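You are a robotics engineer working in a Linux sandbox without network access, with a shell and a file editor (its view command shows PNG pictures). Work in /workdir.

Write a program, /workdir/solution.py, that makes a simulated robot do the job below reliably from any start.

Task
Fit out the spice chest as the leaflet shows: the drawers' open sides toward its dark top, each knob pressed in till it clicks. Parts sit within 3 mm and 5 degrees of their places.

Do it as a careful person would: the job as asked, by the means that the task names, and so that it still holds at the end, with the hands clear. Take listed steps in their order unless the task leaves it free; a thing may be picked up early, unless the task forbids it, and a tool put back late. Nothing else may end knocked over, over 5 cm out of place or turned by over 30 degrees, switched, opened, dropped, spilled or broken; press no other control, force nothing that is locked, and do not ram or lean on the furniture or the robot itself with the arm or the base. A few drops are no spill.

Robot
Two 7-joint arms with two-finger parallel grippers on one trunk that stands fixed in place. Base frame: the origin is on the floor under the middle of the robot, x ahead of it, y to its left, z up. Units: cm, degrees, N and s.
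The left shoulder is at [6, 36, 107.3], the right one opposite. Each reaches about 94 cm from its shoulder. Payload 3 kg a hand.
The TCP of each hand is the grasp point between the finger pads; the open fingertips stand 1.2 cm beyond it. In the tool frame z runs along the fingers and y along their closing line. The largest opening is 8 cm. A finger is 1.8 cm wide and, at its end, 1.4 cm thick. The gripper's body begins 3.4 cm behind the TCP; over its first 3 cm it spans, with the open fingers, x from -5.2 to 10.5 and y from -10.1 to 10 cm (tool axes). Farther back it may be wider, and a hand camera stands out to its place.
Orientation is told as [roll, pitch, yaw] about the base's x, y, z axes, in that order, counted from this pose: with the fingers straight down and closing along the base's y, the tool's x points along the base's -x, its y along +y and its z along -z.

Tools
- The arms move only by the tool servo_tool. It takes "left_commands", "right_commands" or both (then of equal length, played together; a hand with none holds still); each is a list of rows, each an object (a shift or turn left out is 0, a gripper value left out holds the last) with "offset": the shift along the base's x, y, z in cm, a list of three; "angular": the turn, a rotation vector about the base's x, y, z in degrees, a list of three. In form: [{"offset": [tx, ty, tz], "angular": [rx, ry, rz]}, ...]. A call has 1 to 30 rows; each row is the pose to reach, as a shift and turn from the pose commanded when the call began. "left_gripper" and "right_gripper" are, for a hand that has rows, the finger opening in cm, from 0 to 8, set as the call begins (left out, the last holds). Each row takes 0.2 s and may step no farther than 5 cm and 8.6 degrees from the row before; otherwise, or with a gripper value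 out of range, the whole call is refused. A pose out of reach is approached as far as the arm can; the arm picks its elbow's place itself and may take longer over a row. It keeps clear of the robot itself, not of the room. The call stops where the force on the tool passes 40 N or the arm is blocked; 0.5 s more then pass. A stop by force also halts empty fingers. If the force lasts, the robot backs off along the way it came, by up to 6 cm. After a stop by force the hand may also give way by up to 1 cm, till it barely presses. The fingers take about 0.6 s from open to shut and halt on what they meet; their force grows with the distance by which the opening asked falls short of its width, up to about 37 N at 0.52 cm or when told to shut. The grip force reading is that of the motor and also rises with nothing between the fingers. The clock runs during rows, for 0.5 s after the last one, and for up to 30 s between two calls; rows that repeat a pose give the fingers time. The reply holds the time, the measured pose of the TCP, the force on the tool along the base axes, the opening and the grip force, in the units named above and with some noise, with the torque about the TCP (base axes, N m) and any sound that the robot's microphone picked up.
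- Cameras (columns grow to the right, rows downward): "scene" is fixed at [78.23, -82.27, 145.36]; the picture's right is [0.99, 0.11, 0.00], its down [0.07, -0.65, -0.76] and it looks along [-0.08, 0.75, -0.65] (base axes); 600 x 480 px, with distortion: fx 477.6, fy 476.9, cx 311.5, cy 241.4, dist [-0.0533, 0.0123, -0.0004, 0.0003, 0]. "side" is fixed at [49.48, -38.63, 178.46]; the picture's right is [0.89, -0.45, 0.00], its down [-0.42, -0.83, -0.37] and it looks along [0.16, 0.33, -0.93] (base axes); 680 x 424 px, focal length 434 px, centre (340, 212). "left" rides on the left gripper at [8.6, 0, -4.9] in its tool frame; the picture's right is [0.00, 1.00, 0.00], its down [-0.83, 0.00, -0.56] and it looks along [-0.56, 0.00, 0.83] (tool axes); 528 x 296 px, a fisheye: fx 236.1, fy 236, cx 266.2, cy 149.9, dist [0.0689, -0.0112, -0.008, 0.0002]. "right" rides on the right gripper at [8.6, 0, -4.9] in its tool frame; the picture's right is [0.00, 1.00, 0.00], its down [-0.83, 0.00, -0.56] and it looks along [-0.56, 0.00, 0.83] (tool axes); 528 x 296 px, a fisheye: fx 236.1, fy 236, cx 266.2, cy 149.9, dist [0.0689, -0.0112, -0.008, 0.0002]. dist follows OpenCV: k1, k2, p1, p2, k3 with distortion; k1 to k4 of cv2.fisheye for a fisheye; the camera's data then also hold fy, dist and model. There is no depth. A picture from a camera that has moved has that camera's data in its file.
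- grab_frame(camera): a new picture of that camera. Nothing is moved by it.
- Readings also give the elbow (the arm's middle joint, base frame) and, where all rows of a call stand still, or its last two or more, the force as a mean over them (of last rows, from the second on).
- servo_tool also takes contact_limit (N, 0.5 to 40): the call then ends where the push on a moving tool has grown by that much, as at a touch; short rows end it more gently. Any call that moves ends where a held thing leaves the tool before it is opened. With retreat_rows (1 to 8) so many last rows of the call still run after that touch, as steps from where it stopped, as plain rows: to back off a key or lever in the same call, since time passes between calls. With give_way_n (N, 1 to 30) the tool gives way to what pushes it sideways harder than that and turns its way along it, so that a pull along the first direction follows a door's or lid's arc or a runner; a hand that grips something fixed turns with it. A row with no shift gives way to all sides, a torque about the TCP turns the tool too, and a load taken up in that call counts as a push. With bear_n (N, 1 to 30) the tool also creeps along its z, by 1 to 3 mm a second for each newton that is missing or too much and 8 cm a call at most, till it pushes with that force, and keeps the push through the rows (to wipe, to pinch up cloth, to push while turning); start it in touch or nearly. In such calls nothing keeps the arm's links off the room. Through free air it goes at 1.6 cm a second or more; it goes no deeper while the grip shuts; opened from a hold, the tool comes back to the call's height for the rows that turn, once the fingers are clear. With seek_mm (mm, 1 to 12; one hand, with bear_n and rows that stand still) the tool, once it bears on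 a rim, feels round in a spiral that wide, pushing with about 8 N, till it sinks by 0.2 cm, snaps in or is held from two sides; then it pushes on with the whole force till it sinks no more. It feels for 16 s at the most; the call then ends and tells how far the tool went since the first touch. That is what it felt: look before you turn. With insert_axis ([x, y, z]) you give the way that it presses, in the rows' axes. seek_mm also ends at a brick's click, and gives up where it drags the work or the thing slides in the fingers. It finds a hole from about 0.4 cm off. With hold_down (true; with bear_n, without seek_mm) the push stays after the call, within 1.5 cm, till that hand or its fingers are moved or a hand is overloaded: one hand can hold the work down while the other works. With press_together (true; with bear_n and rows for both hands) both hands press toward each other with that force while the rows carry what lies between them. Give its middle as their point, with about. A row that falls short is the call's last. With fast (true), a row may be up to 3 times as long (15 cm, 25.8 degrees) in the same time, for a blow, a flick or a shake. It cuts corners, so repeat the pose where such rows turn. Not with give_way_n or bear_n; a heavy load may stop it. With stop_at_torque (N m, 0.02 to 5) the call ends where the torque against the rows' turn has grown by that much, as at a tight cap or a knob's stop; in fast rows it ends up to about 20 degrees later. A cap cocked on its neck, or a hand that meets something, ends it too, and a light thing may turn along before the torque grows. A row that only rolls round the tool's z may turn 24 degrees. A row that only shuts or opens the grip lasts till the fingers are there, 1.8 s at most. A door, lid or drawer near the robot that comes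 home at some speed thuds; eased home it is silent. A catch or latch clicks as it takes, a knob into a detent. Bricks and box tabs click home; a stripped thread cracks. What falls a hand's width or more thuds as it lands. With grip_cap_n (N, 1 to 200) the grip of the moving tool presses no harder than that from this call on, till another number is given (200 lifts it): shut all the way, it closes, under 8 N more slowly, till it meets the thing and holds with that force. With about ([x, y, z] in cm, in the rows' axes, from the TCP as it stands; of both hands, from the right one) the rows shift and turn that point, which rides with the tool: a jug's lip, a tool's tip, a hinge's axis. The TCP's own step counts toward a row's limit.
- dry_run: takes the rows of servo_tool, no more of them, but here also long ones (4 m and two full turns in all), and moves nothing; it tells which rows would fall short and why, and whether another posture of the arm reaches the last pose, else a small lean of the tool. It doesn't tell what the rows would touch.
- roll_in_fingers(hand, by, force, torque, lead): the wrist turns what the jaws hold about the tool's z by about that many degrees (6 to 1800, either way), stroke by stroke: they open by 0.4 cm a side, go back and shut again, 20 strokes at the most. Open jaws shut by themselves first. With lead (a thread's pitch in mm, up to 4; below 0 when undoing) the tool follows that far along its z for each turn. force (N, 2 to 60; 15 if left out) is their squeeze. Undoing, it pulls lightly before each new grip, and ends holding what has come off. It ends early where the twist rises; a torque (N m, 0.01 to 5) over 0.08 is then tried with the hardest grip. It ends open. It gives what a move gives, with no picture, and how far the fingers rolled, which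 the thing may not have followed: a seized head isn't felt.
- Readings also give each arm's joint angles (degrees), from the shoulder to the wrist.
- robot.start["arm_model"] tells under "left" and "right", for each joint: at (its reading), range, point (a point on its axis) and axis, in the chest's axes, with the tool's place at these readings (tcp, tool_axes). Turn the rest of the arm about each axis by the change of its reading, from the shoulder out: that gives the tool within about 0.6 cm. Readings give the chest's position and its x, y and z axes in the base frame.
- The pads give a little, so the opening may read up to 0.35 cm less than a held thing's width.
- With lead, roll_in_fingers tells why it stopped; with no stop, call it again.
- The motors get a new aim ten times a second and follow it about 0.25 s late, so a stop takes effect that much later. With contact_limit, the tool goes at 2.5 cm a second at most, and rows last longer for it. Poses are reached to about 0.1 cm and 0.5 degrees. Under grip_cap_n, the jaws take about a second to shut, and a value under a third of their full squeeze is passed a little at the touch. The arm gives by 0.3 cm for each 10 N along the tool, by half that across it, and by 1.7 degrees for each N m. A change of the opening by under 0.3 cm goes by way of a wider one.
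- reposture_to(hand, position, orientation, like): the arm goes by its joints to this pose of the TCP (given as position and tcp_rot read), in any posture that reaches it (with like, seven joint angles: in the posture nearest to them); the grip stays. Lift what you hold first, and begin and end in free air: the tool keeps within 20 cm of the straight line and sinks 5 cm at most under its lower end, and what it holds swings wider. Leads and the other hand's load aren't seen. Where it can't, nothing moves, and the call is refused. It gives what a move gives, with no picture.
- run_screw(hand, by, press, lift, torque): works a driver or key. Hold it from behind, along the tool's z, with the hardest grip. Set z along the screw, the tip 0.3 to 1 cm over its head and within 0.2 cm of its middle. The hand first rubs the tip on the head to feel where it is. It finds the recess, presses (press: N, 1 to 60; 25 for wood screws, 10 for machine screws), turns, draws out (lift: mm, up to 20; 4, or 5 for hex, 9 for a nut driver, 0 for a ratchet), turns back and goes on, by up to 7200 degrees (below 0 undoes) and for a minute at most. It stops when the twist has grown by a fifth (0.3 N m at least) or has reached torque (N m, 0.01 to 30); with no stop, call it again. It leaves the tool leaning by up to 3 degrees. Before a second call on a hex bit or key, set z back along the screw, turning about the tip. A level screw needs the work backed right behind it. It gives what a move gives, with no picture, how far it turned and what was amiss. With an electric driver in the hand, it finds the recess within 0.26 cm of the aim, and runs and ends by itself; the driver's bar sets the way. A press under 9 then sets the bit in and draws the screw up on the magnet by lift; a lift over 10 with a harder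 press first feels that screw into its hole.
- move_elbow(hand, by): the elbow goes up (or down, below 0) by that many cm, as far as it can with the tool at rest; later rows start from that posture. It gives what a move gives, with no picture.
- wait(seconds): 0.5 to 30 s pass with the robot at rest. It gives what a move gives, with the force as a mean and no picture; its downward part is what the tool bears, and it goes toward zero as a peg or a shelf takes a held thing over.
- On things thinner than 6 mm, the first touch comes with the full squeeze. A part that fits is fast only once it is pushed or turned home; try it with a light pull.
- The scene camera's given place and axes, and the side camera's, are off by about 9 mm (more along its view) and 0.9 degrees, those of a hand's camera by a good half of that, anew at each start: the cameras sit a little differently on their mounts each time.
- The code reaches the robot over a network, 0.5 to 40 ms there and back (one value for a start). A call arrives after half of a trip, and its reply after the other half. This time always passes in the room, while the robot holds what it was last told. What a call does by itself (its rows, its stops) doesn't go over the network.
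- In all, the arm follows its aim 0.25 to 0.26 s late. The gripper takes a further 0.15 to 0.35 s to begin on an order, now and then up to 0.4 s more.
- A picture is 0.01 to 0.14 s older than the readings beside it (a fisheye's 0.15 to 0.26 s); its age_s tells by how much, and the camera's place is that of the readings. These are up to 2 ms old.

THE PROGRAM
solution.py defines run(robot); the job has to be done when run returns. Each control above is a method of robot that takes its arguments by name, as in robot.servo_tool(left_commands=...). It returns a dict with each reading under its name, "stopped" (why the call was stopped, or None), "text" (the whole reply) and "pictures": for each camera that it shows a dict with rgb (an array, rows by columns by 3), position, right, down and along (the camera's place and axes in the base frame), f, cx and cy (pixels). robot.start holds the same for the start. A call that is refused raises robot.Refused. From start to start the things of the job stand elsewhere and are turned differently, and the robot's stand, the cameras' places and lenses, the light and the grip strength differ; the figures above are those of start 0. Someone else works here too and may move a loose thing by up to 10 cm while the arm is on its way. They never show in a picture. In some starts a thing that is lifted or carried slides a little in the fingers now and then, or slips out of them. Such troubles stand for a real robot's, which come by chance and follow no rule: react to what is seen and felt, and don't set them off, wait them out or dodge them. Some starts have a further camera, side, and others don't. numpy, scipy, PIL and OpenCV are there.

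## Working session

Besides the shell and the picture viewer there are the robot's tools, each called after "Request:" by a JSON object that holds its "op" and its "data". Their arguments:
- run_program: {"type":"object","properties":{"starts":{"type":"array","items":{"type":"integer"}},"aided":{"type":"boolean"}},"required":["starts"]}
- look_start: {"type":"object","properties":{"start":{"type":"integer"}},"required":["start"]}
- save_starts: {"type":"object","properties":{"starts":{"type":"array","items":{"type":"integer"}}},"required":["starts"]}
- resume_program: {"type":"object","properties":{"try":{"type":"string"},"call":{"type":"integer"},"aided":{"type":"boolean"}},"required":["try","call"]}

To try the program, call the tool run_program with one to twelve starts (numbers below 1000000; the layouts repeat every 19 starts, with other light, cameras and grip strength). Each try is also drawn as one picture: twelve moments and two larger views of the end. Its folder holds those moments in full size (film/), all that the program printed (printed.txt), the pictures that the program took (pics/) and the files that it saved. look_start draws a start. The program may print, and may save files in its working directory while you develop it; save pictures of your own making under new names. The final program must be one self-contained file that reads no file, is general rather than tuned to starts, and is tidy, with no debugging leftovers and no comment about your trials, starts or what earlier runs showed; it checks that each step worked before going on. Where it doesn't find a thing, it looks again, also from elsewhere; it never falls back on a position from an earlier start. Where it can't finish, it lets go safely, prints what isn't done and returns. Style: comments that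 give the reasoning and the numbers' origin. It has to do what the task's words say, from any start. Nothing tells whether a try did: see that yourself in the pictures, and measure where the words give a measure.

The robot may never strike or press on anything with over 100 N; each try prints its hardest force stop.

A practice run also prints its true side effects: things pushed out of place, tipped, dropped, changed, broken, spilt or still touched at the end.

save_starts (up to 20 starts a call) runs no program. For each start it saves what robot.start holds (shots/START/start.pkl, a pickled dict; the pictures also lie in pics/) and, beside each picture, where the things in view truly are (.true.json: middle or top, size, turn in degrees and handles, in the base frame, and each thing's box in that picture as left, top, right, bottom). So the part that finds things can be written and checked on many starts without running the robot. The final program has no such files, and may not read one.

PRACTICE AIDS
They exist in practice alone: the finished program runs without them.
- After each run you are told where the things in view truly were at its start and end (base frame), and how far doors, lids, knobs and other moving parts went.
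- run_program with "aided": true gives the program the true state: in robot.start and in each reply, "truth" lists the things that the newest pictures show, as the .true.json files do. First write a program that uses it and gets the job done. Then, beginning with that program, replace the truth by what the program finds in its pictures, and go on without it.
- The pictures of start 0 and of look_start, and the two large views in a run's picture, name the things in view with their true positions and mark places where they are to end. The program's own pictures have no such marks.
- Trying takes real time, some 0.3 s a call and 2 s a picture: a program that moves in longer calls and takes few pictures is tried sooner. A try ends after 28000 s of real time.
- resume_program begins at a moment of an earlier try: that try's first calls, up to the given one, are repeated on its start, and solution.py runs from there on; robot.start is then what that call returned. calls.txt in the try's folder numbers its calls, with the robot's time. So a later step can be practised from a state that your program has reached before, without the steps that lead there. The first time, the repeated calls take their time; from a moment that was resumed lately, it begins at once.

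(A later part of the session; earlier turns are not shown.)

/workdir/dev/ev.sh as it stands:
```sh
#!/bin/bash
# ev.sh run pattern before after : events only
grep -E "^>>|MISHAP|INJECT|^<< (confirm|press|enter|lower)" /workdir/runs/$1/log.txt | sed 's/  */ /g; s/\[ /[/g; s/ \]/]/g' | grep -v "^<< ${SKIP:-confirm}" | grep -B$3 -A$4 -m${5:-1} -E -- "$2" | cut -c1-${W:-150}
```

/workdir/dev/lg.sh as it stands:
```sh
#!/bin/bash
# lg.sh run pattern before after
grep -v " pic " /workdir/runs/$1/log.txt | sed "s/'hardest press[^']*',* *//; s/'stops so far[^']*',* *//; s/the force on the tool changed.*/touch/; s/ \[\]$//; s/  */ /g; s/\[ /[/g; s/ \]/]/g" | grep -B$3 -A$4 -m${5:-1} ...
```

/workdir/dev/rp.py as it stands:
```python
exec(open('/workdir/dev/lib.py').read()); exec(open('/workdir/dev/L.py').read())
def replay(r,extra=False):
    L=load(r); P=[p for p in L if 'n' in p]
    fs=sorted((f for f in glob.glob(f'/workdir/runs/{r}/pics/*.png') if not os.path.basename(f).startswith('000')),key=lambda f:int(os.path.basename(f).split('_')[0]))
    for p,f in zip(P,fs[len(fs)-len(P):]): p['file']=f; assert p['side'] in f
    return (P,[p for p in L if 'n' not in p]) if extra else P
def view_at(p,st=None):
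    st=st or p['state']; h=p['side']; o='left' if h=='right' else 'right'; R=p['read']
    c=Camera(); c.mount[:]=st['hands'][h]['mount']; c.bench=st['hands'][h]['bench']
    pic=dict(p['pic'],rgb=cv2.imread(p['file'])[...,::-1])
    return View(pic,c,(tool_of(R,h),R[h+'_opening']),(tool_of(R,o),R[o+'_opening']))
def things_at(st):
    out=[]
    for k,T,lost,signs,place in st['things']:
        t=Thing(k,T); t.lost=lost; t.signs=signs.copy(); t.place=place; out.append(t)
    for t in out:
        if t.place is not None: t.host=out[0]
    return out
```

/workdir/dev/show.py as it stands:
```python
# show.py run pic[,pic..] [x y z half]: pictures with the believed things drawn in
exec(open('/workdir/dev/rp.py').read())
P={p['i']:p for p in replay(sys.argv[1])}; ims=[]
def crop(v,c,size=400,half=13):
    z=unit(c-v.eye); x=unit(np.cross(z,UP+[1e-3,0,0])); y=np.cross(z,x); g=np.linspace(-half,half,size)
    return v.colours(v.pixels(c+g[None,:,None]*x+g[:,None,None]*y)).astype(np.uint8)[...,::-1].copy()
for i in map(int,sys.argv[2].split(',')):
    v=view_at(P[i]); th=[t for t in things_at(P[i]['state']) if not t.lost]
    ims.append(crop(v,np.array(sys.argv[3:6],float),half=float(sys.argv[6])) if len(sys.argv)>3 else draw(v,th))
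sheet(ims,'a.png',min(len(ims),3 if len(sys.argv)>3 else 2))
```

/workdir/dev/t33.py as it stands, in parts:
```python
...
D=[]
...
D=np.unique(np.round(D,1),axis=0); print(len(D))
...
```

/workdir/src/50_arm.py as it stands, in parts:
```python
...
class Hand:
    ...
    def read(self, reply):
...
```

View /workdir/tmp/a.png

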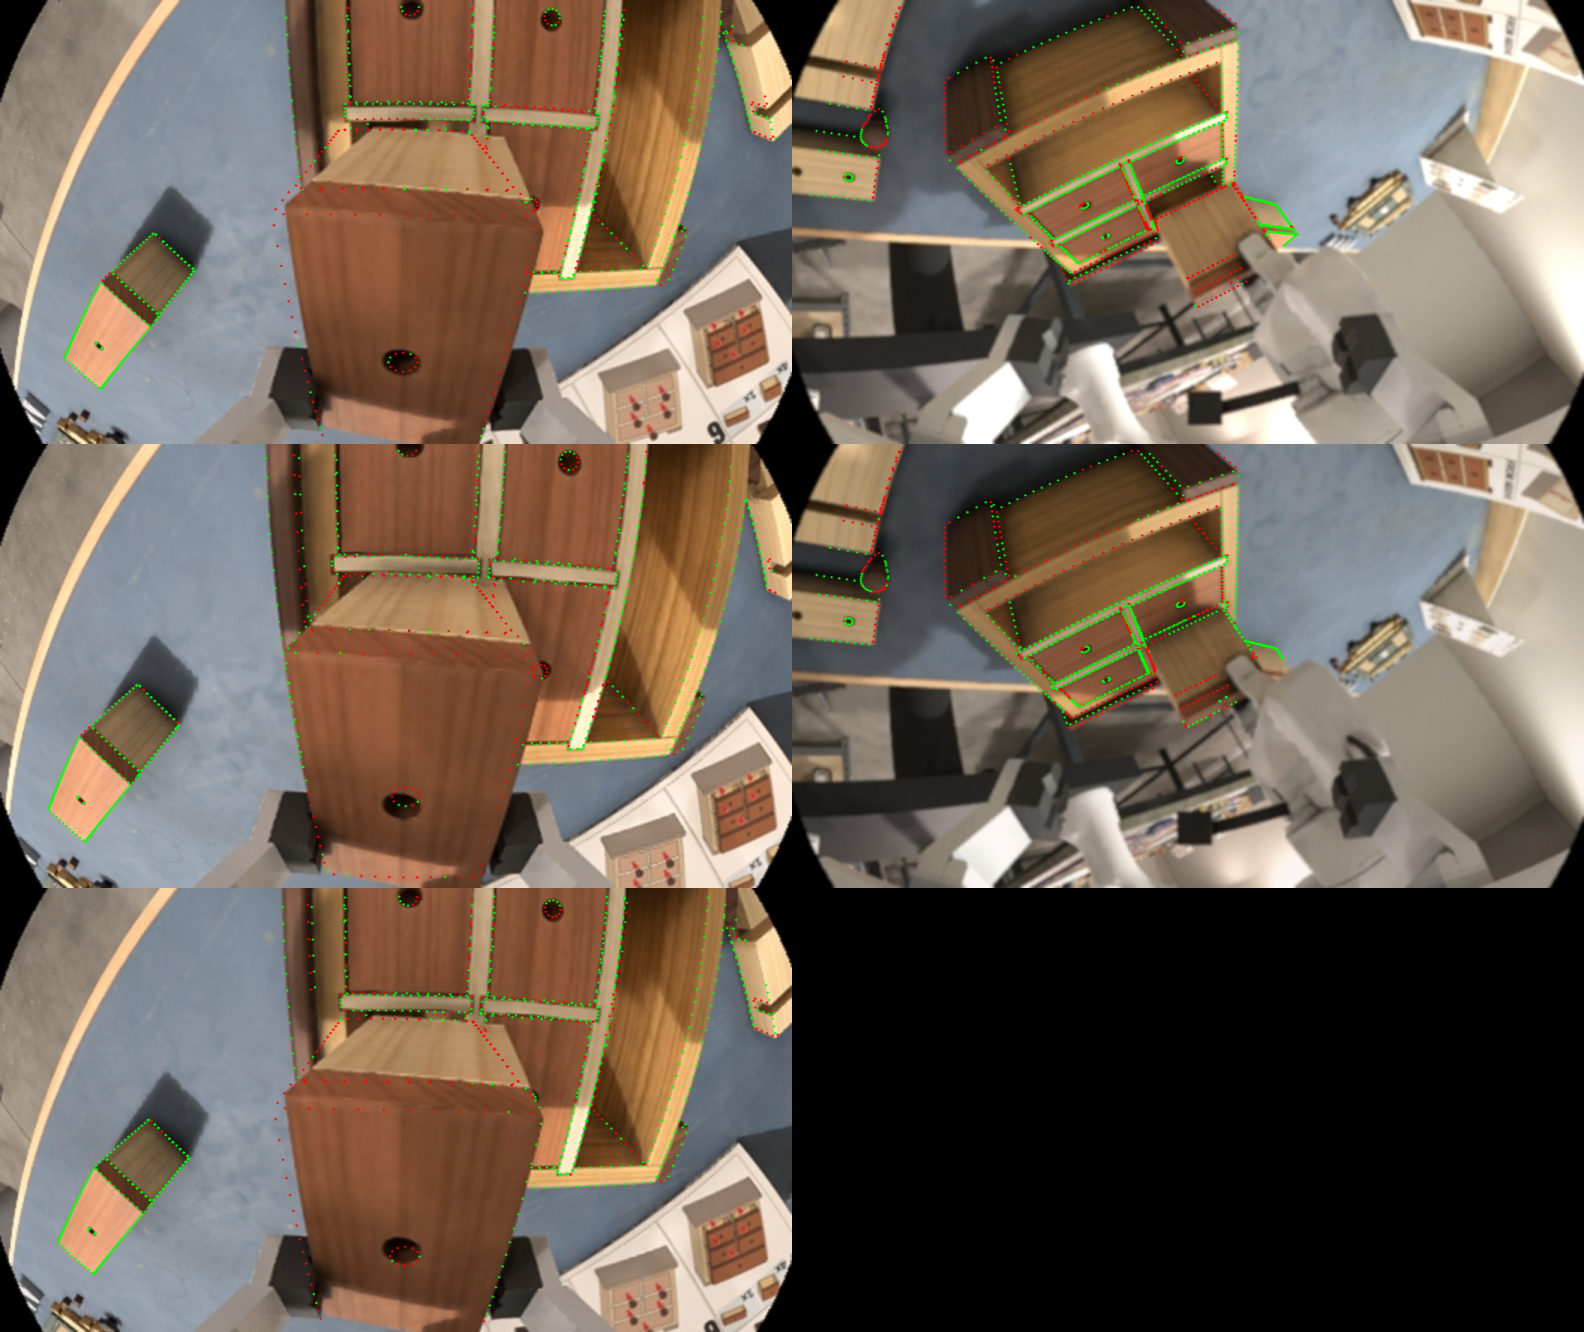

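```bash
cd /workdir && cat >> dev/lib.py <<'E'
def scatter(x,y,c,title,W=420,H=330):
    im=np.full((H,W,3),255,np.uint8); X=30+(x-x.min())/np.ptp(x)*(W-40); Y=H-20-(y-y.min())/np.ptp(y)*(H-45)
    col=cv2.applyColorMap((255*(c-c.min())/np.ptp(c)).astype(np.uint8)[:,None],cv2.COLORMAP_JET)[:,0]
    for t in np.linspace(0,1,6):
        cv2.putText(im,f'{x.min()+t*np.ptp(x):.0f}',(int(20+t*(W-45)),H-4),0,.38,(0,0,0)); cv2.putText(im,f'{y.min()+t*np.ptp(y):.0f}',(0,int(H-18-t*(H-45))),0,.38,(0,0,0))
    for a,b,k in zip(X,Y,col): cv2.circle(im,(int(a),int(b)),2,tuple(map(int,k)),-1)
    cv2.putText(im,f'{title} [{c.min():.0f}..{c.max():.0f}]',(30,12),0,.42,(0,0,0)); return im
E
python3 - <<'E'
s=open('/workdir/dev/t33.py').read().split('\n')
s=[l for l in s if 'matplotlib' not in l and 'plt' not in l]
s=[l+" ims.append(scatter(D[:,i],D[:,j],D[:,c],t))" if l.startswith('for k,(i') else l for l in s]
open('/workdir/dev/t33.py','w').write('ims=[]\n'+'\n'.join(s)+"\nsheet(ims,'a.png',3)\n")
E
python3 dev/t33.py
```

```text
1684
```

View /workdir/tmp/a.png

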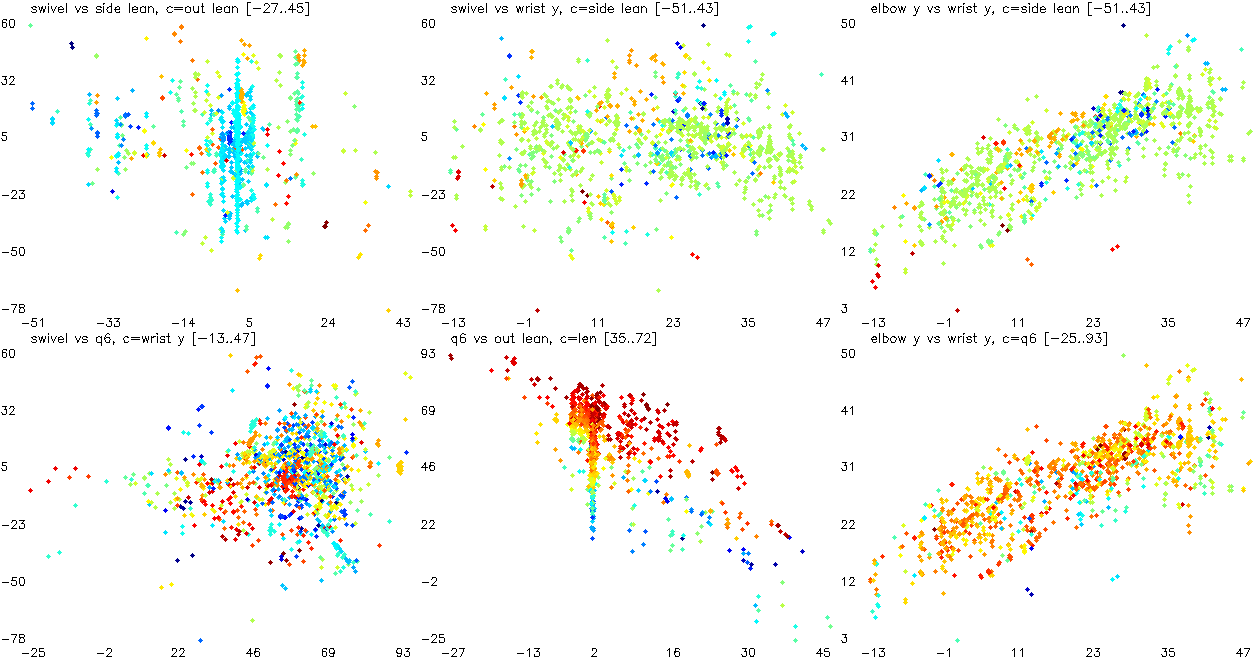

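```bash
cd /workdir && cat dev/mock.py dev/mock2.py; dev/ev.sh 017_start60 "slipped" 3 40 | grep -v "^>> \(advance\|review\)" | cut -c1-110
```

```text
exec(open('/workdir/dev/lib.py').read())
Ls=pickle.load(open('/workdir/dev/layouts.pkl','rb'))
def short(t): return ''.join(w[0] for w in t.kind.split())
class Mock:
    class Refused(Exception): pass
    def __init__(s,k):
        st=pickle.load(open(f'/workdir/shots/{k%19}/start.pkl','rb')); s.T={h:tool_of(st,h) for h in('left','right')}; s.o={'left':8.,'right':8.}; s.t=0; s.w=0; s.n=0; s.start=s.reply(); s.notes=[]
    def reply(s):
        r={'text':'','stopped':None,'time':s.t}
        for h in s.T:
            r[h+'_position']=s.T[h][:3,3].copy(); r[h+'_tcp_rot']=Rotation.from_matrix((s.T[h]@DOWNWARD)[:3,:3]).as_euler('xyz',degrees=True); r[h+'_force']=[0,0,0]; r[h+'_opening']=s.o[h]; r[h+'_elbow']=SHOULDER[h]+30*UP
        return r
    def wait(s,seconds): s.t+=seconds; return s.reply()
    def servo_tool(s,**k):
        s.n+=1
        for h in s.T:
            if h+'_commands' in k:
                T0=s.T[h]; prev=T0
                if h+'_gripper' in k: s.o[h]=k[h+'_gripper'] or s.w; s.w=0
                for r in k[h+'_commands']:
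                    T=pose(T0[:3,3]+r['offset'],r['angular']); T[:3,:3]=T[:3,:3]@T0[:3,:3]; s.t+=.2
                    assert np.linalg.norm(T[:3,3]-prev[:3,3])<5 and np.linalg.norm(turn_between(prev,T))<8.6
                    if stretch(h,T)>71.9: s.notes.append(f'stretch{stretch(h,T):.1f}')
                    if abs(posture(h,T)[1])>162: s.notes.append(f'roll{posture(h,T)[1]:.0f}')
                    prev=T
                s.T[h]=T; s.t+=.5
        return s.reply()
def layout(k):
    th=truth_things([Ls[k%19]])
    if not any(t.kind=='rest' for t in th):
        u=[t for t in th if t.kind=='upper shelf'][0]; th.append(Thing('rest',shifted(u.pose,-.7*UP)))
    if k>=19:   # perturbed copies
        rng=np.random.default_rng(k)
        for t in th:
            if t.kind in('case','knob') or 'drawer' in t.kind:
                for _ in range(30):
                    p=t.pose; t.pose=shifted(p@level_pose(0,0,0,rng.uniform(-180,180) if t.kind!='case' else rng.choice([0,0,90,-90,180])+rng.uniform(-30,30)),np.r_[rng.uniform(-6,6,2),0])
                    if gaps(solids(t.bounds,t.pose)[None],np.concatenate([solids(o.bounds,o.pose) for o in th if o is not t]))[0]>1.5 and t.corners[:,0].min()>53.5 and min(np.linalg.norm(t.middle-SHOULDER[s]) for s in SHOULDER)<93.5 and (t.kind!='case' or t.middle[0]<84): break
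                    t.pose=p
    return th
class MJ(Job):
    def survey(s):
        for t in layout(s.k):
            m=[x for x in s.all(t.kind) if x.lost][0]; m.pose,m.lost=t.pose,False
        for h in s.hands: s.park(h)
        s.front,left=pickle.load(open('/workdir/dev/edges.pkl','rb'))[s.k%19]; s.walls=np.concatenate([LEAFLET, block(45, 130, left - 0.5, 90, TABLE, 200)])
    def confirm(s,*a): return 1
    def gauge(s,*a): return 1
    def review(s,p): pass
    def press(s,h,p): p.home=True
    def inspect(s): pass
    def grasp(s,plan):
        h=plan.hand
        if h.held is not plan.thing:
            T=plan.thing.pose@plan.pick; sk=np.linalg.norm(turn_between(plan.pick,plan.grip)); ln=posture(h.side,T)[2]
            s.out.append(f'{h.side[0].upper()}{short(plan.thing)}'+(f'{ln:.0f}°' if ln>1 else '')+(f'sk{sk:.0f}' if sk>1 else '')+('x' if plan.width>7 else '')+(f'({plan.cost:.1f})' if plan.cost>3 else ''))
            so=h.set_opening
            def f(o):
                if o==0: s.robot.w=plan.width
                return so(o)
            h.set_opening=f
            try: Job.grasp(s,plan)
            finally: del h.set_opening
    def put_down(s,h,g): s.out.append(f'>[{g[0,3]:.0f},{g[1,3]:.0f}'+(' '+'xyz'[np.abs(g[2,:3]).argmax()]+str(round(tilt_of(g))) if tilt_of(g)>1 else '')+']'); Job.put_down(s,h,g)
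    def slide(s,b,r,sh):
        ok=Job.slide(s,b,r,sh)
        if ok: s.out.append(f'~{b.kind}[{sh[0]:.0f},{sh[1]:.0f}]')
        return ok
    def watch(s,*a):
        w=Job.watch(s,*a)
        if not w: s.out.append('nw')
        return w
Hand.look=lambda s:s.read(s.robot.wait(.6))
if __name__=='__main__':
  for k in eval(sys.argv[1]):
    r=Mock(k); j=MJ(r); j.k=k; j.robot=r; j.out=[]; t0=time.time()
    import builtins; seen=[]
    def print(*a):
        j.out.append('!'+str(a[0])); seen.append(1)
        if len(seen)>3: raise KeyboardInterrupt
    try: j.work()
    except KeyboardInterrupt: pass
    builtins.print(k,'OK' if all(t.host for t in j.all(*STEPS)) else 'FAIL',f'cpu{time.time()-t0:.0f} t{r.t:.0f} n{r.n}',' '.join(j.out),sorted(set(r.notes))[::3] or '',flush=True)
__name__='x'; exec(open('/workdir/dev/mock.py').read())
import builtins
D=pickle.load(open('/workdir/dev/drops0.pkl','rb'))+pickle.load(open('/workdir/dev/drops1.pkl','rb'))
print=builtins.print
for name,sc,idx,front,walls in D[int(sys.argv[1])::2]:
    if sys.argv[2:] and name not in sys.argv[2:]: continue
    r=Mock(int(name[:2])); j=MJ(r); j.robot=r; j.out=[]; t0=time.time()
    kn=sc[idx][0]=='knob'
    if kn: sc=[(k,p if k in('case','knob','rest','rack') else pose((0,0,0))) for k,p in sc]
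    j.things=[Thing(k,p) for k,p in sc]; j.case=j.things[0]; j.rest=j.all('rest')[0]; j.front,j.walls=front,walls; t=j.things[idx]
    if abs(t.pose[2,2])>.99 and t.corners[:,2].min()<TABLE+1 and (t.kind in BOARDS or t.pose[2,2]>0): continue
    for h in j.hands: j.park(h)
    t.bed_down()
    st=f'{name} {t.kind} up{t.pose[2,:3].round(1)} low {t.corners[:,2].min()-TABLE:.1f}'
    try:
        for _ in range(7):
            if not j.regrasp(t): j.out.append('STUCK'); break
            if t.lost: j.out.append(str(t.middle.round())); break
            if t.pose[2,2]**2>.999 and (t.kind in BOARDS or t.pose[2,2]>0): break
    except Mishap as m: j.out.append('!'+str(m))
    print(st,f'cpu{time.time()-t0:.0f}',' '.join(j.out),sorted(set(r.notes))[::3] or '',flush=True)
>> grasp left lower shelf@[86.1 37.2 78.2] cost 1.5 w 0.8 at [86.09 37.18 81.1] [7. -1. 86.]
>> insert left [0. -2.7 0.58]
!! MISHAP insert the lower shelf slipped out of the fingers [81.04 19.67 78.31]
>> uncover lower shelf@[79.1 13.6 74.4] 
>> grasp right wide drawer@[67.1 -25.1 77.6] cost 1.7 w 4.5 at [67.07 -25.14 80.4] [-0. 0. 96.]
>> put_down right [68. -28. 74.]
>> uncover lower shelf@[79.1 13.6 74.4] 
>> grasp right small drawer@[88.1 -12.8 77.6] cost 3.6 w 4.5 at [85.64 -11.7 80.4] [-6. -14. 156.]
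>> put_down right [72. -48. 74.]
>> uncover lower shelf@[79.1 13.6 74.4] 
>> slide case@[72. -3.2 78.1] [0. -4. 0.]
>> grasp right case@[72. -3.2 78.1] cost 0.1 w 1.2 at [71.62 -11.39 80.78] [0. 0. -3.]
>> slide case@[71.9 -7.1 78.1] [0. 3. 0.]
>> grasp right case@[71.9 -7.1 78.1] cost 0.1 w 1.2 at [71.54 -15.27 80.78] [0. 0. -2.]
>> uncover lower shelf@[79.1 13.5 74.4] 
>> slide case@[71.8 -4.1 78.1] [0. -3. 0.]
>> grasp right case@[71.8 -4.1 78.1] cost 0.0 w 1.2 at [71.51 -12.25 80.78] [0. 0. -2.]
>> slide case@[71.9 -6.9 78.1] [0. 3. 0.]
>> grasp right case@[71.9 -6.9 78.1] cost 0.0 w 1.2 at [71.55 -15.13 80.78] [0. 0. -2.]
>> uncover lower shelf@[79. 13.6 74.4] 
>> slide case@[71.8 -3.9 78.1] [0. -3. 0.]
>> grasp right case@[71.8 -3.9 78.1] cost 0.0 w 1.2 at [71.49 -12.1 80.78] [0. 0. -2.]
!! MISHAP grasp the case is not where it was [71.8 -3.9 78.07]
>> slide case@[79.2 -9.2 78.1] [-7. 6. 0.]
>> grasp left case@[79.2 -9.2 78.1] cost 0.7 w 2.1 at [70.6 -4.63 80.78] [0. 0. -92.]
>> uncover lower shelf@[79.1 13.6 74.4] 
>> slide case@[72.3 -3.4 78.1] [0. -4. 0.]
```

```bash
cd /workdir && for r in runs/017* ; do grep -v " pic " $r/log.txt | grep -B7 "slipped" | grep -E "gripper': 0.0|left the tool|o 0.0|slipped" | sed 's/  */ /g' | cut -c1-170; done; for r in runs/017* ; do echo -n "$r "; grep -c "gripper': 0.0.* o [0-9]\.[0-9]*[1-9]" $r/log.txt;  done | tr '\n' ' '; grep -h "<< gauge" runs/017*/log.txt | sed 's/\[ */[/g; s/  */ /g' | awk '{x=substr($8,2)+0; z=$10+0; r=$12+0; if (x*x>0.16||z*z>0.16||r*r>16) print}' | cut -c1-90 | head -20
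```

```text
#197 343.4 l n1 {'gripper': 0.0} [86.14 37.14 81.06] [ 0. -7.3 86. ] F [ 0.4 -0.6 0.5] o 0.77 
#199 349.8 l n30 [78.67 10.41 91.82] [ -2.3 -1.6 -32.7] F [ 0. -0.2 -0.2] o 0.0 ['stopped in row 22 (left hand): the held thing left the tool; the commanded pose is now t
!! MISHAP insert the lower shelf slipped out of the fingers [81.04 19.67 78.31]
#214 333.3 l n1 {'gripper': 0.0} [71.28 31.76 81.14] [ -0.2 0.1 -92. ] F [0.1 0.2 0.1] o 0.55 
#216 338.3 l n17 [65.95 7.53 89.82] [ -0.2 0.1 -17. ] F [-1.4 -2.4 -0.8] o 0.0 ['stopped in row 15 (left hand): the held thing left the tool; the commanded pose is now th
!! MISHAP insert the divider slipped out of the fingers [68.02 16.99 77.51]
#472 741.4 l n1 {'gripper': 0.0} [ 61.97 -21.53 80.36] [-0.1 7.6 55.7] F [-0.5 -0.1 0.8] o 4.48 
#474 745.1 l n25 [ 63.93 -18.15 92.07] [-1.5 5.4 35.5] F [ 1.3 -0.1 0.5] o 0.0 ['stopped in row 8 (left hand): the held thing left the tool; the commanded pose is now the
!! MISHAP insert the wide drawer slipped out of the fingers [ 61.96 -21.42 77.73]
#492 766.2 l n1 {'gripper': 0.0} [63.41 45.58 76.8 ] [ 0. 0.1 70.2] F [0.3 0.6 0.3] o 1.77 
#494 770.6 l n28 [64.41 34.51 87.78] [ 0.2 -0.1 19.3] F [-0.6 0.1 0.4] o 0.0 ['heard: thud', 'stopped in row 12 (left hand): the held thing left the tool; the commanded p
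!! MISHAP insert the knob slipped out of the fingers [63.75 42.42 75.5 ]
#571 900.2 l n1 {'gripper': 0.0} [88.78 6.2 76.64] [ -0.3 37.6 178.2] F [-0.7 -0.1 -0.6] o 1.82 
#574 907.0 l n10 [76.82 -4.99 88.08] [ 0.7 37.3 -167.1] F [-1.4 -3.1 1.4] o 0.03 ['heard: thud', 'stopped in row 9 (left hand): the held thing left the tool; the commande
!! MISHAP insert the knob slipped out of the fingers [83.95 1.08 75.51]
runs/017_start57 22 runs/017_start58 20 runs/017_start59 20 runs/017_start60 20 runs/017_start61 22 runs/017_start62 21 runs/017_start63 30 runs/017_start64 27 runs/017_start65 23 runs/017_start67 23 << gauge right True = 0.28 hold [0.18 -0. -0.48 -0.18 1.02 0.02] case [0.02 0.03] 0.0 in c
<< gauge right True = 0.35 hold [0.65 0. 0.64 0.01 -0.35 0.16] case [-0.03 0.02] -0.1 in c
<< gauge right True = 0.34 hold [-0.68 0.08 -0.36 -0.25 -0.71 0.27] case [0.01 -0.03] 0.1 
<< gauge right True = 0.60 hold [-0.15 -0.07 0.47 0.14 -2.59 -0.38] case [0.01 0. ] 0.0 in
<< gauge right True = 0.69 hold [0.21 0.03 0.52 -0.11 0.02 -0.18] case [-0. 0.03] 0.0 in c
<< gauge left True = 0.91 hold [0.14 -0.02 0.62 -0. -0.04 0.07] case [0.04 -0.01] -0.3 in 
<< gauge left True = 0.66 hold [-0.85 -0.02 -0.06 -0.02 -0.03 0.12] case [-0.02 -0.02] -0.
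```

```bash
cd /workdir && cp -r src old/src_before_handover && n=$(grep -B14 -m1 "no grip gets" runs/016_start46/log.txt | grep -o "pic [0-9]*" | cut -d' ' -f2 | tail -3| tr '\n' ',' | sed 's/,$//'); grep -B34 -m1 "no grip gets" runs/016_start46/log.txt | grep -o "pic [0-9]*" | tr '\n' ' '; n=$(grep -B34 -m1 "no grip gets" runs/016_start46/log.txt | grep -o "pic [0-9]*" | cut -d' ' -f2 | tail -3| tr '\n' ',' | sed 's/,$//'); python3 dev/show.py 016_start46 $n 73 10 77 16; sed -n 258,268p src/80_job.py; cat dev/ed.py; dev/ev.sh 016_start43 "put_down left .76. 42" 0 60 | grep -v "^>> \(advance\|review\)" | cut -c1-130
```

```text
pic 38 pic 39 pic 40 pic 41 pic 42         room = gaps(shapes, others, 6.0 + lean / 2).reshape(len(spots), -1)
        front = (shapes[:, 0, 3, 0] - (np.abs(shapes[:, 0, :3, 0]) * shapes[:, 0, 4]).sum(axis=1)).reshape(room.shape)
        costs = np.where((room > 2.5) & (front > self.front + 4), costs[:, None] + 0.5 * (room.max() - room), np.inf)
        symmetries = part.symmetries() if rank or part.kind != 'knob' else [np.eye(4)]
        for _ in range(12):
            best = costs.min(axis=1).argmin()
            free = np.isfinite(costs[best])
            if free.any():
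                yield (frames[best, free, None] @ symmetries).reshape(-1, 4, 4), np.repeat(costs[best, free], len(symmetries))
            costs[np.linalg.norm(spots - spots[best], axis=1) < 4.5] = np.inf

def sub(f,a,b,n=1):
    f='/workdir/src/'+[x for x in __import__('os').listdir('/workdir/src') if x.startswith(f)][0]
    s=open(f).read(); assert s.count(a)>=1,(f,a); open(f,'w').write(s.replace(a,b) if n==0 else s.replace(a,b,n))
def cut(f,a,b,new):
    f='/workdir/src/'+[x for x in __import__('os').listdir('/workdir/src') if x.startswith(f)][0]
    s=open(f).read(); i=s.index(a); j=s.index(b,i+1) if b else len(s); open(f,'w').write(s[:i]+new+s[j:])
>> put_down left [76. 42. 74.]
>> uncover upper shelf@[77.7 14.3 76.1] 
>> slide case@[72.2 -7.6 78.1] [0. -3. 0.]
>> grasp right case@[72.2 -7.6 78.1] cost 0.0 w 1.2 at [72.12 -15.75 80.78] [-0. -0. -0.]
>> slide case@[72.1 -10.6 78.1] [-1. 1. 0.]
>> grasp right case@[72.1 -10.6 78.1] cost 0.8 w 1.2 at [80.4 -14.82 80.78] [-0. -0. 90.]
>> uncover upper shelf@[77.7 14.3 76.1] 
>> slide case@[71. -9.6 78.1] [0. -2. 0.]
>> grasp right case@[71. -9.6 78.1] cost 0.0 w 1.2 at [70.99 -17.83 80.78] [-0. -0. -0.]
>> slide case@[71. -11.5 78.1] [-1. 1. 0.]
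>> grasp right case@[71. -11.5 78.1] cost 0.8 w 1.2 at [79.29 -15.72 80.78] [-0. -0. 90.]
>> grasp left upper shelf@[77.7 14.3 76.1] cost 16.8 w 7.0 at [77.72 14. 77.3] [32. -33. -154.]
>> put_down left [72. 9.5 81.95]
>> grasp left upper shelf@[72.1 6.1 82.] cost 8.7 w 0.8 at [72.05 9.76 86.65] [-52. -0. -90.]
!! MISHAP grasp the upper shelf is not where it was [72.08 6.06 81.95]
>> uncover upper shelf@[80.9 6.3 74.4] 
>> grasp right small drawer@[62. -26.1 77.6] cost 1.9 w 4.5 at [62.91 -26.08 80.4] [0. 0. -1.]
>> put_down right [62. 8. 74.]
>> uncover upper shelf@[80.9 6.3 74.4] 
>> slide case@[70. -10.4 78.1] [0. -5. 0.]
>> grasp right case@[70. -10.4 78.1] cost 0.0 w 1.2 at [69.95 -18.6 80.78] [-0. -0. -0.]
>> slide case@[70. -15.3 78.1] [-2. 2. 0.]
>> grasp right case@[70. -15.3 78.1] cost 0.8 w 1.2 at [78.24 -19.6 80.78] [-0. -0. 90.]
>> grasp right upper shelf@[81. 6.3 74.4] cost 17.1 w 7.0 at [78.61 6.23 75.6] [1. -37. 182.]
!! MISHAP grasp the fingers did not get the upper shelf [80.79 6.27 74.4]
>> grasp right upper shelf@[80.9 6.3 74.4] cost 18.5 w 7.0 at [78.58 6.28 75.6] [1. -37. 181.]
!! MISHAP grasp the fingers did not get the upper shelf [80.79 6.29 74.4]
!! MISHAP review the right hand did not arrive: out of reach None
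>> uncover upper shelf@[80.8 6.3 74.4] 
>> grasp left small drawer@[62. 8.1 77.6] cost 2.5 w 4.5 at [62.01 8.14 80.4] [-0. 0. 0.]
>> put_down left [62. 48. 74.]
>> grasp left upper shelf@[80.8 6.3 74.4] cost 15.2 w 7.0 at [80.79 6.29 75.6] [1. -37. -178.]
>> put_down left [72.47 3.53 81.95]
```

View /workdir/tmp/a.png

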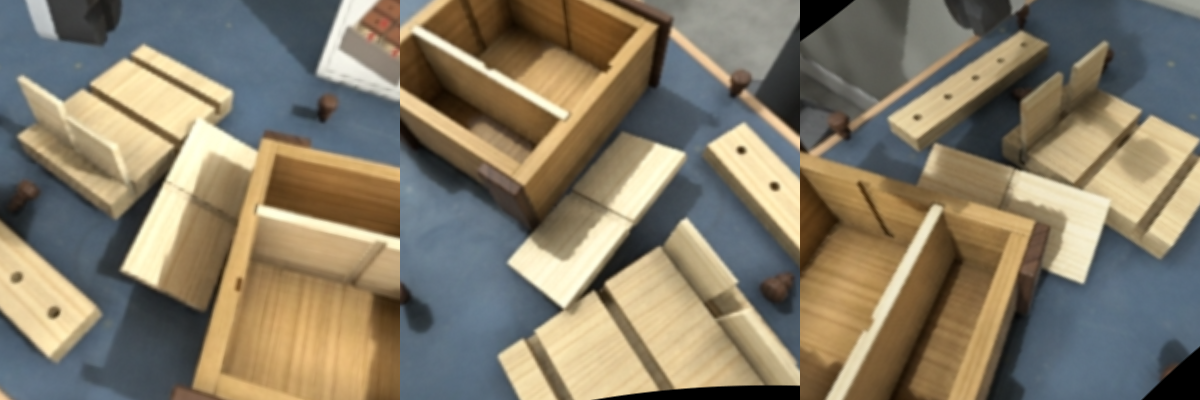

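```bash
cd /workdir && dev/lg.sh 016_start43 "did not get the upper" 9 0 1; dev/lg.sh 016_start43 "grasp left upper shelf@.80.8" 0 10 1;  dev/lg.sh 016_start43 "put_down left .72. 9.5" 0 19 1
```

```text
<< slide = True moved [-1.99 1.92] -0.1
>> advance upper shelf
>> grasp right upper shelf@[81. 6.3 74.4] cost 17.1 w 7.0 at [78.61 6.23 75.6] [1. -37. 182.]
#527 849.0 r n22 {'gripper': 8.0} [78.63 6.21 82.61] [0. 37.7 -178.2] F [0.1 -0.7 -0.3] o 8.0 ELBOW [25.09, 48.43, 130.48] ['the left forearm leant on something, up to 4 N']
<< confirm upper shelf@[80.8 6.3 74.4] = 0.89 moved [-0.15 -0.02] 0.0
#530 851.5 r n4 [78.5 6.23 78.2] [0. 37.6 -178.3] F [-0.5 -0.5 0.6] o 8.0 ELBOW [25.09, 48.43, 130.48] 
#532 854.7 r n7 {'t_limit': 5} [78.75 6.64 76.86] [-0.8 38.3 -178.8] F [0.1 0.6 -0.2] o 8.0 ELBOW [25.09, 48.43, 130.48] ['the right forearm leant on something, up to 36 N', 'stopped in row 
<< confirm upper shelf@[80.8 6.3 74.4] = 0.79 moved [-0.02 -0.01] -0.1
#535 857.0 r n3 [78.76 6.49 81.78] [-0.6 38.2 -178.7] F [0.8 0.5 -0.4] o 8.0 ELBOW [25.09, 48.43, 130.48] ['the left forearm leant on something, up to 6 N']
!! MISHAP grasp the fingers did not get the upper shelf [80.79 6.27 74.4]
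>> grasp left upper shelf@[80.8 6.3 74.4] cost 15.2 w 7.0 at [80.79 6.29 75.6] [1. -37. -178.]
#575 931.5 l n30 {'gripper': 8.0} [76.25 16.46 83.78] [26. 11.7 -110.5] F [0.6 0.1 -0.4] o 7.99 
#576 934.0 l n10 {'gripper': 8.0} [80.75 6.23 82.6] [-0.1 37.9 -178.7] F [-0.7 -0.3 0.7] o 7.99 
<< confirm upper shelf@[80.9 6.3 74.4] = 0.82 moved [0.14 0.01] 0.1
#579 936.4 l n4 [80.96 6.29 78.18] [0. 37.7 -178.5] F [-0.4 -1. 1.1] o 7.99 
#581 939.4 l n7 {'t_limit': 5} [80.97 6.32 75.6] [0. 37.7 -178.5] F [0.3 0. 0.2] o 7.99 
<< confirm upper shelf@[80.9 6.3 74.4] = 0.82 moved [-0.01 -0.03] 0.0
#584 942.2 l n1 {'gripper': 0.0} [80.91 6.34 75.64] [0.1 37.7 -178.4] F [0.1 0.6 -0.3] o 6.9 
#585 943.7 l n5 [80.93 6.31 78.16] [0. 37.7 -178.4] F [-0.6 0.1 -0.5] o 6.9 
>> put_down left [72.47 3.53 81.95]
#586 948.5 l n21 [70.81 6.81 83.93] [-0.2 -52.8 -134.8] F [0.5 -0.3 -0.5] o 6.9 
>> put_down left [72. 9.5 81.95]
#435 699.8 l n29 [70.81 6.1 83.96] [-0.2 -52.6 0.] F [0.5 0. -0.1] o 6.92 
#436 702.6 r n11 {'gripper': 8.0} [75.17 -11.65 89.63] [-0.2 -29.9 100.2] F [-0.3 0.7 0.7] o 7.97 
<< watch left [70.8 6. 81.95] = True 
<< gauge left True = 0.63 hold [-0.24 0.1 0.02 -0.32 -0.03 -0.04] case [0. 0.] 0.0 in case [20.15 -1.97 10.1]
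#441 705.9 l n1 [70.58 5.93 82.26] [0. -52.5 -0.1] F [-0.4 0.2 -0.2] o 6.92 
#443 709.0 l n15 {'t_limit': 2.5} [70.7 5.9 81.87] [-0.1 -52.5 0.] F [0.2 0.1 0.8] o 6.92 ["stopped in row 8 (left hand): touch
#444 709.9 l n1 {'gripper': 8.0} [70.69 5.9 81.86] [-0.1 -52.5 0.] F [0. 0.2 -1.] o 8.03 
#445 711.3 l n4 [70.68 5.85 84.84] [-0.1 -52.5 -0.1] F [-0.6 0.4 0.5] o 8.03 
#446 712.0 l n1 [70.77 5.89 88.86] [-0.1 -52.3 -0.2] F [-0.1 0.2 -0.7] o 8.03 
<< confirm upper shelf@[72.1 6.1 82.] = 0.68 moved [0.05 0.06] 39.9
>> advance upper shelf
>> grasp left upper shelf@[72.1 6.1 82.] cost 8.7 w 0.8 at [72.05 9.76 86.65] [-52. -0. -90.]
#449 719.3 l n26 {'gripper': 2.3} [72.04 9.65 93.61] [0.3 -52.4 -90.1] F [0.4 -0.1 -0.3] o 2.34 ELBOW [34.0, 50.15, 116.78] 
<< confirm upper shelf@[72.1 6.1 82.] = 0.08 moved [0. 0.] 0.0
!! MISHAP grasp the upper shelf is not where it was [72.08 6.06 81.95]
>> review [72.08 6.06 81.95]
#452 724.7 r n18 [53.97 -50.03 103.03] [0. 0.3 -0.3] F [0.5 -0.8 -0.3] o 7.97 ELBOW [34.0, 50.15, 116.78] 
#453 728.0 l n10 {'gripper': 8.0} [70.76 13.28 99.29] [-0.3 3.8 -80.1] F [-0.3 -0.3 -0.4] o 8.0 
#456 733.0 l n17 {'gripper': 8.0} [66.49 1.4 99.32] [0. 4.1 40.4] F [-0.2 0.4 0.2] o 8.0 
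```

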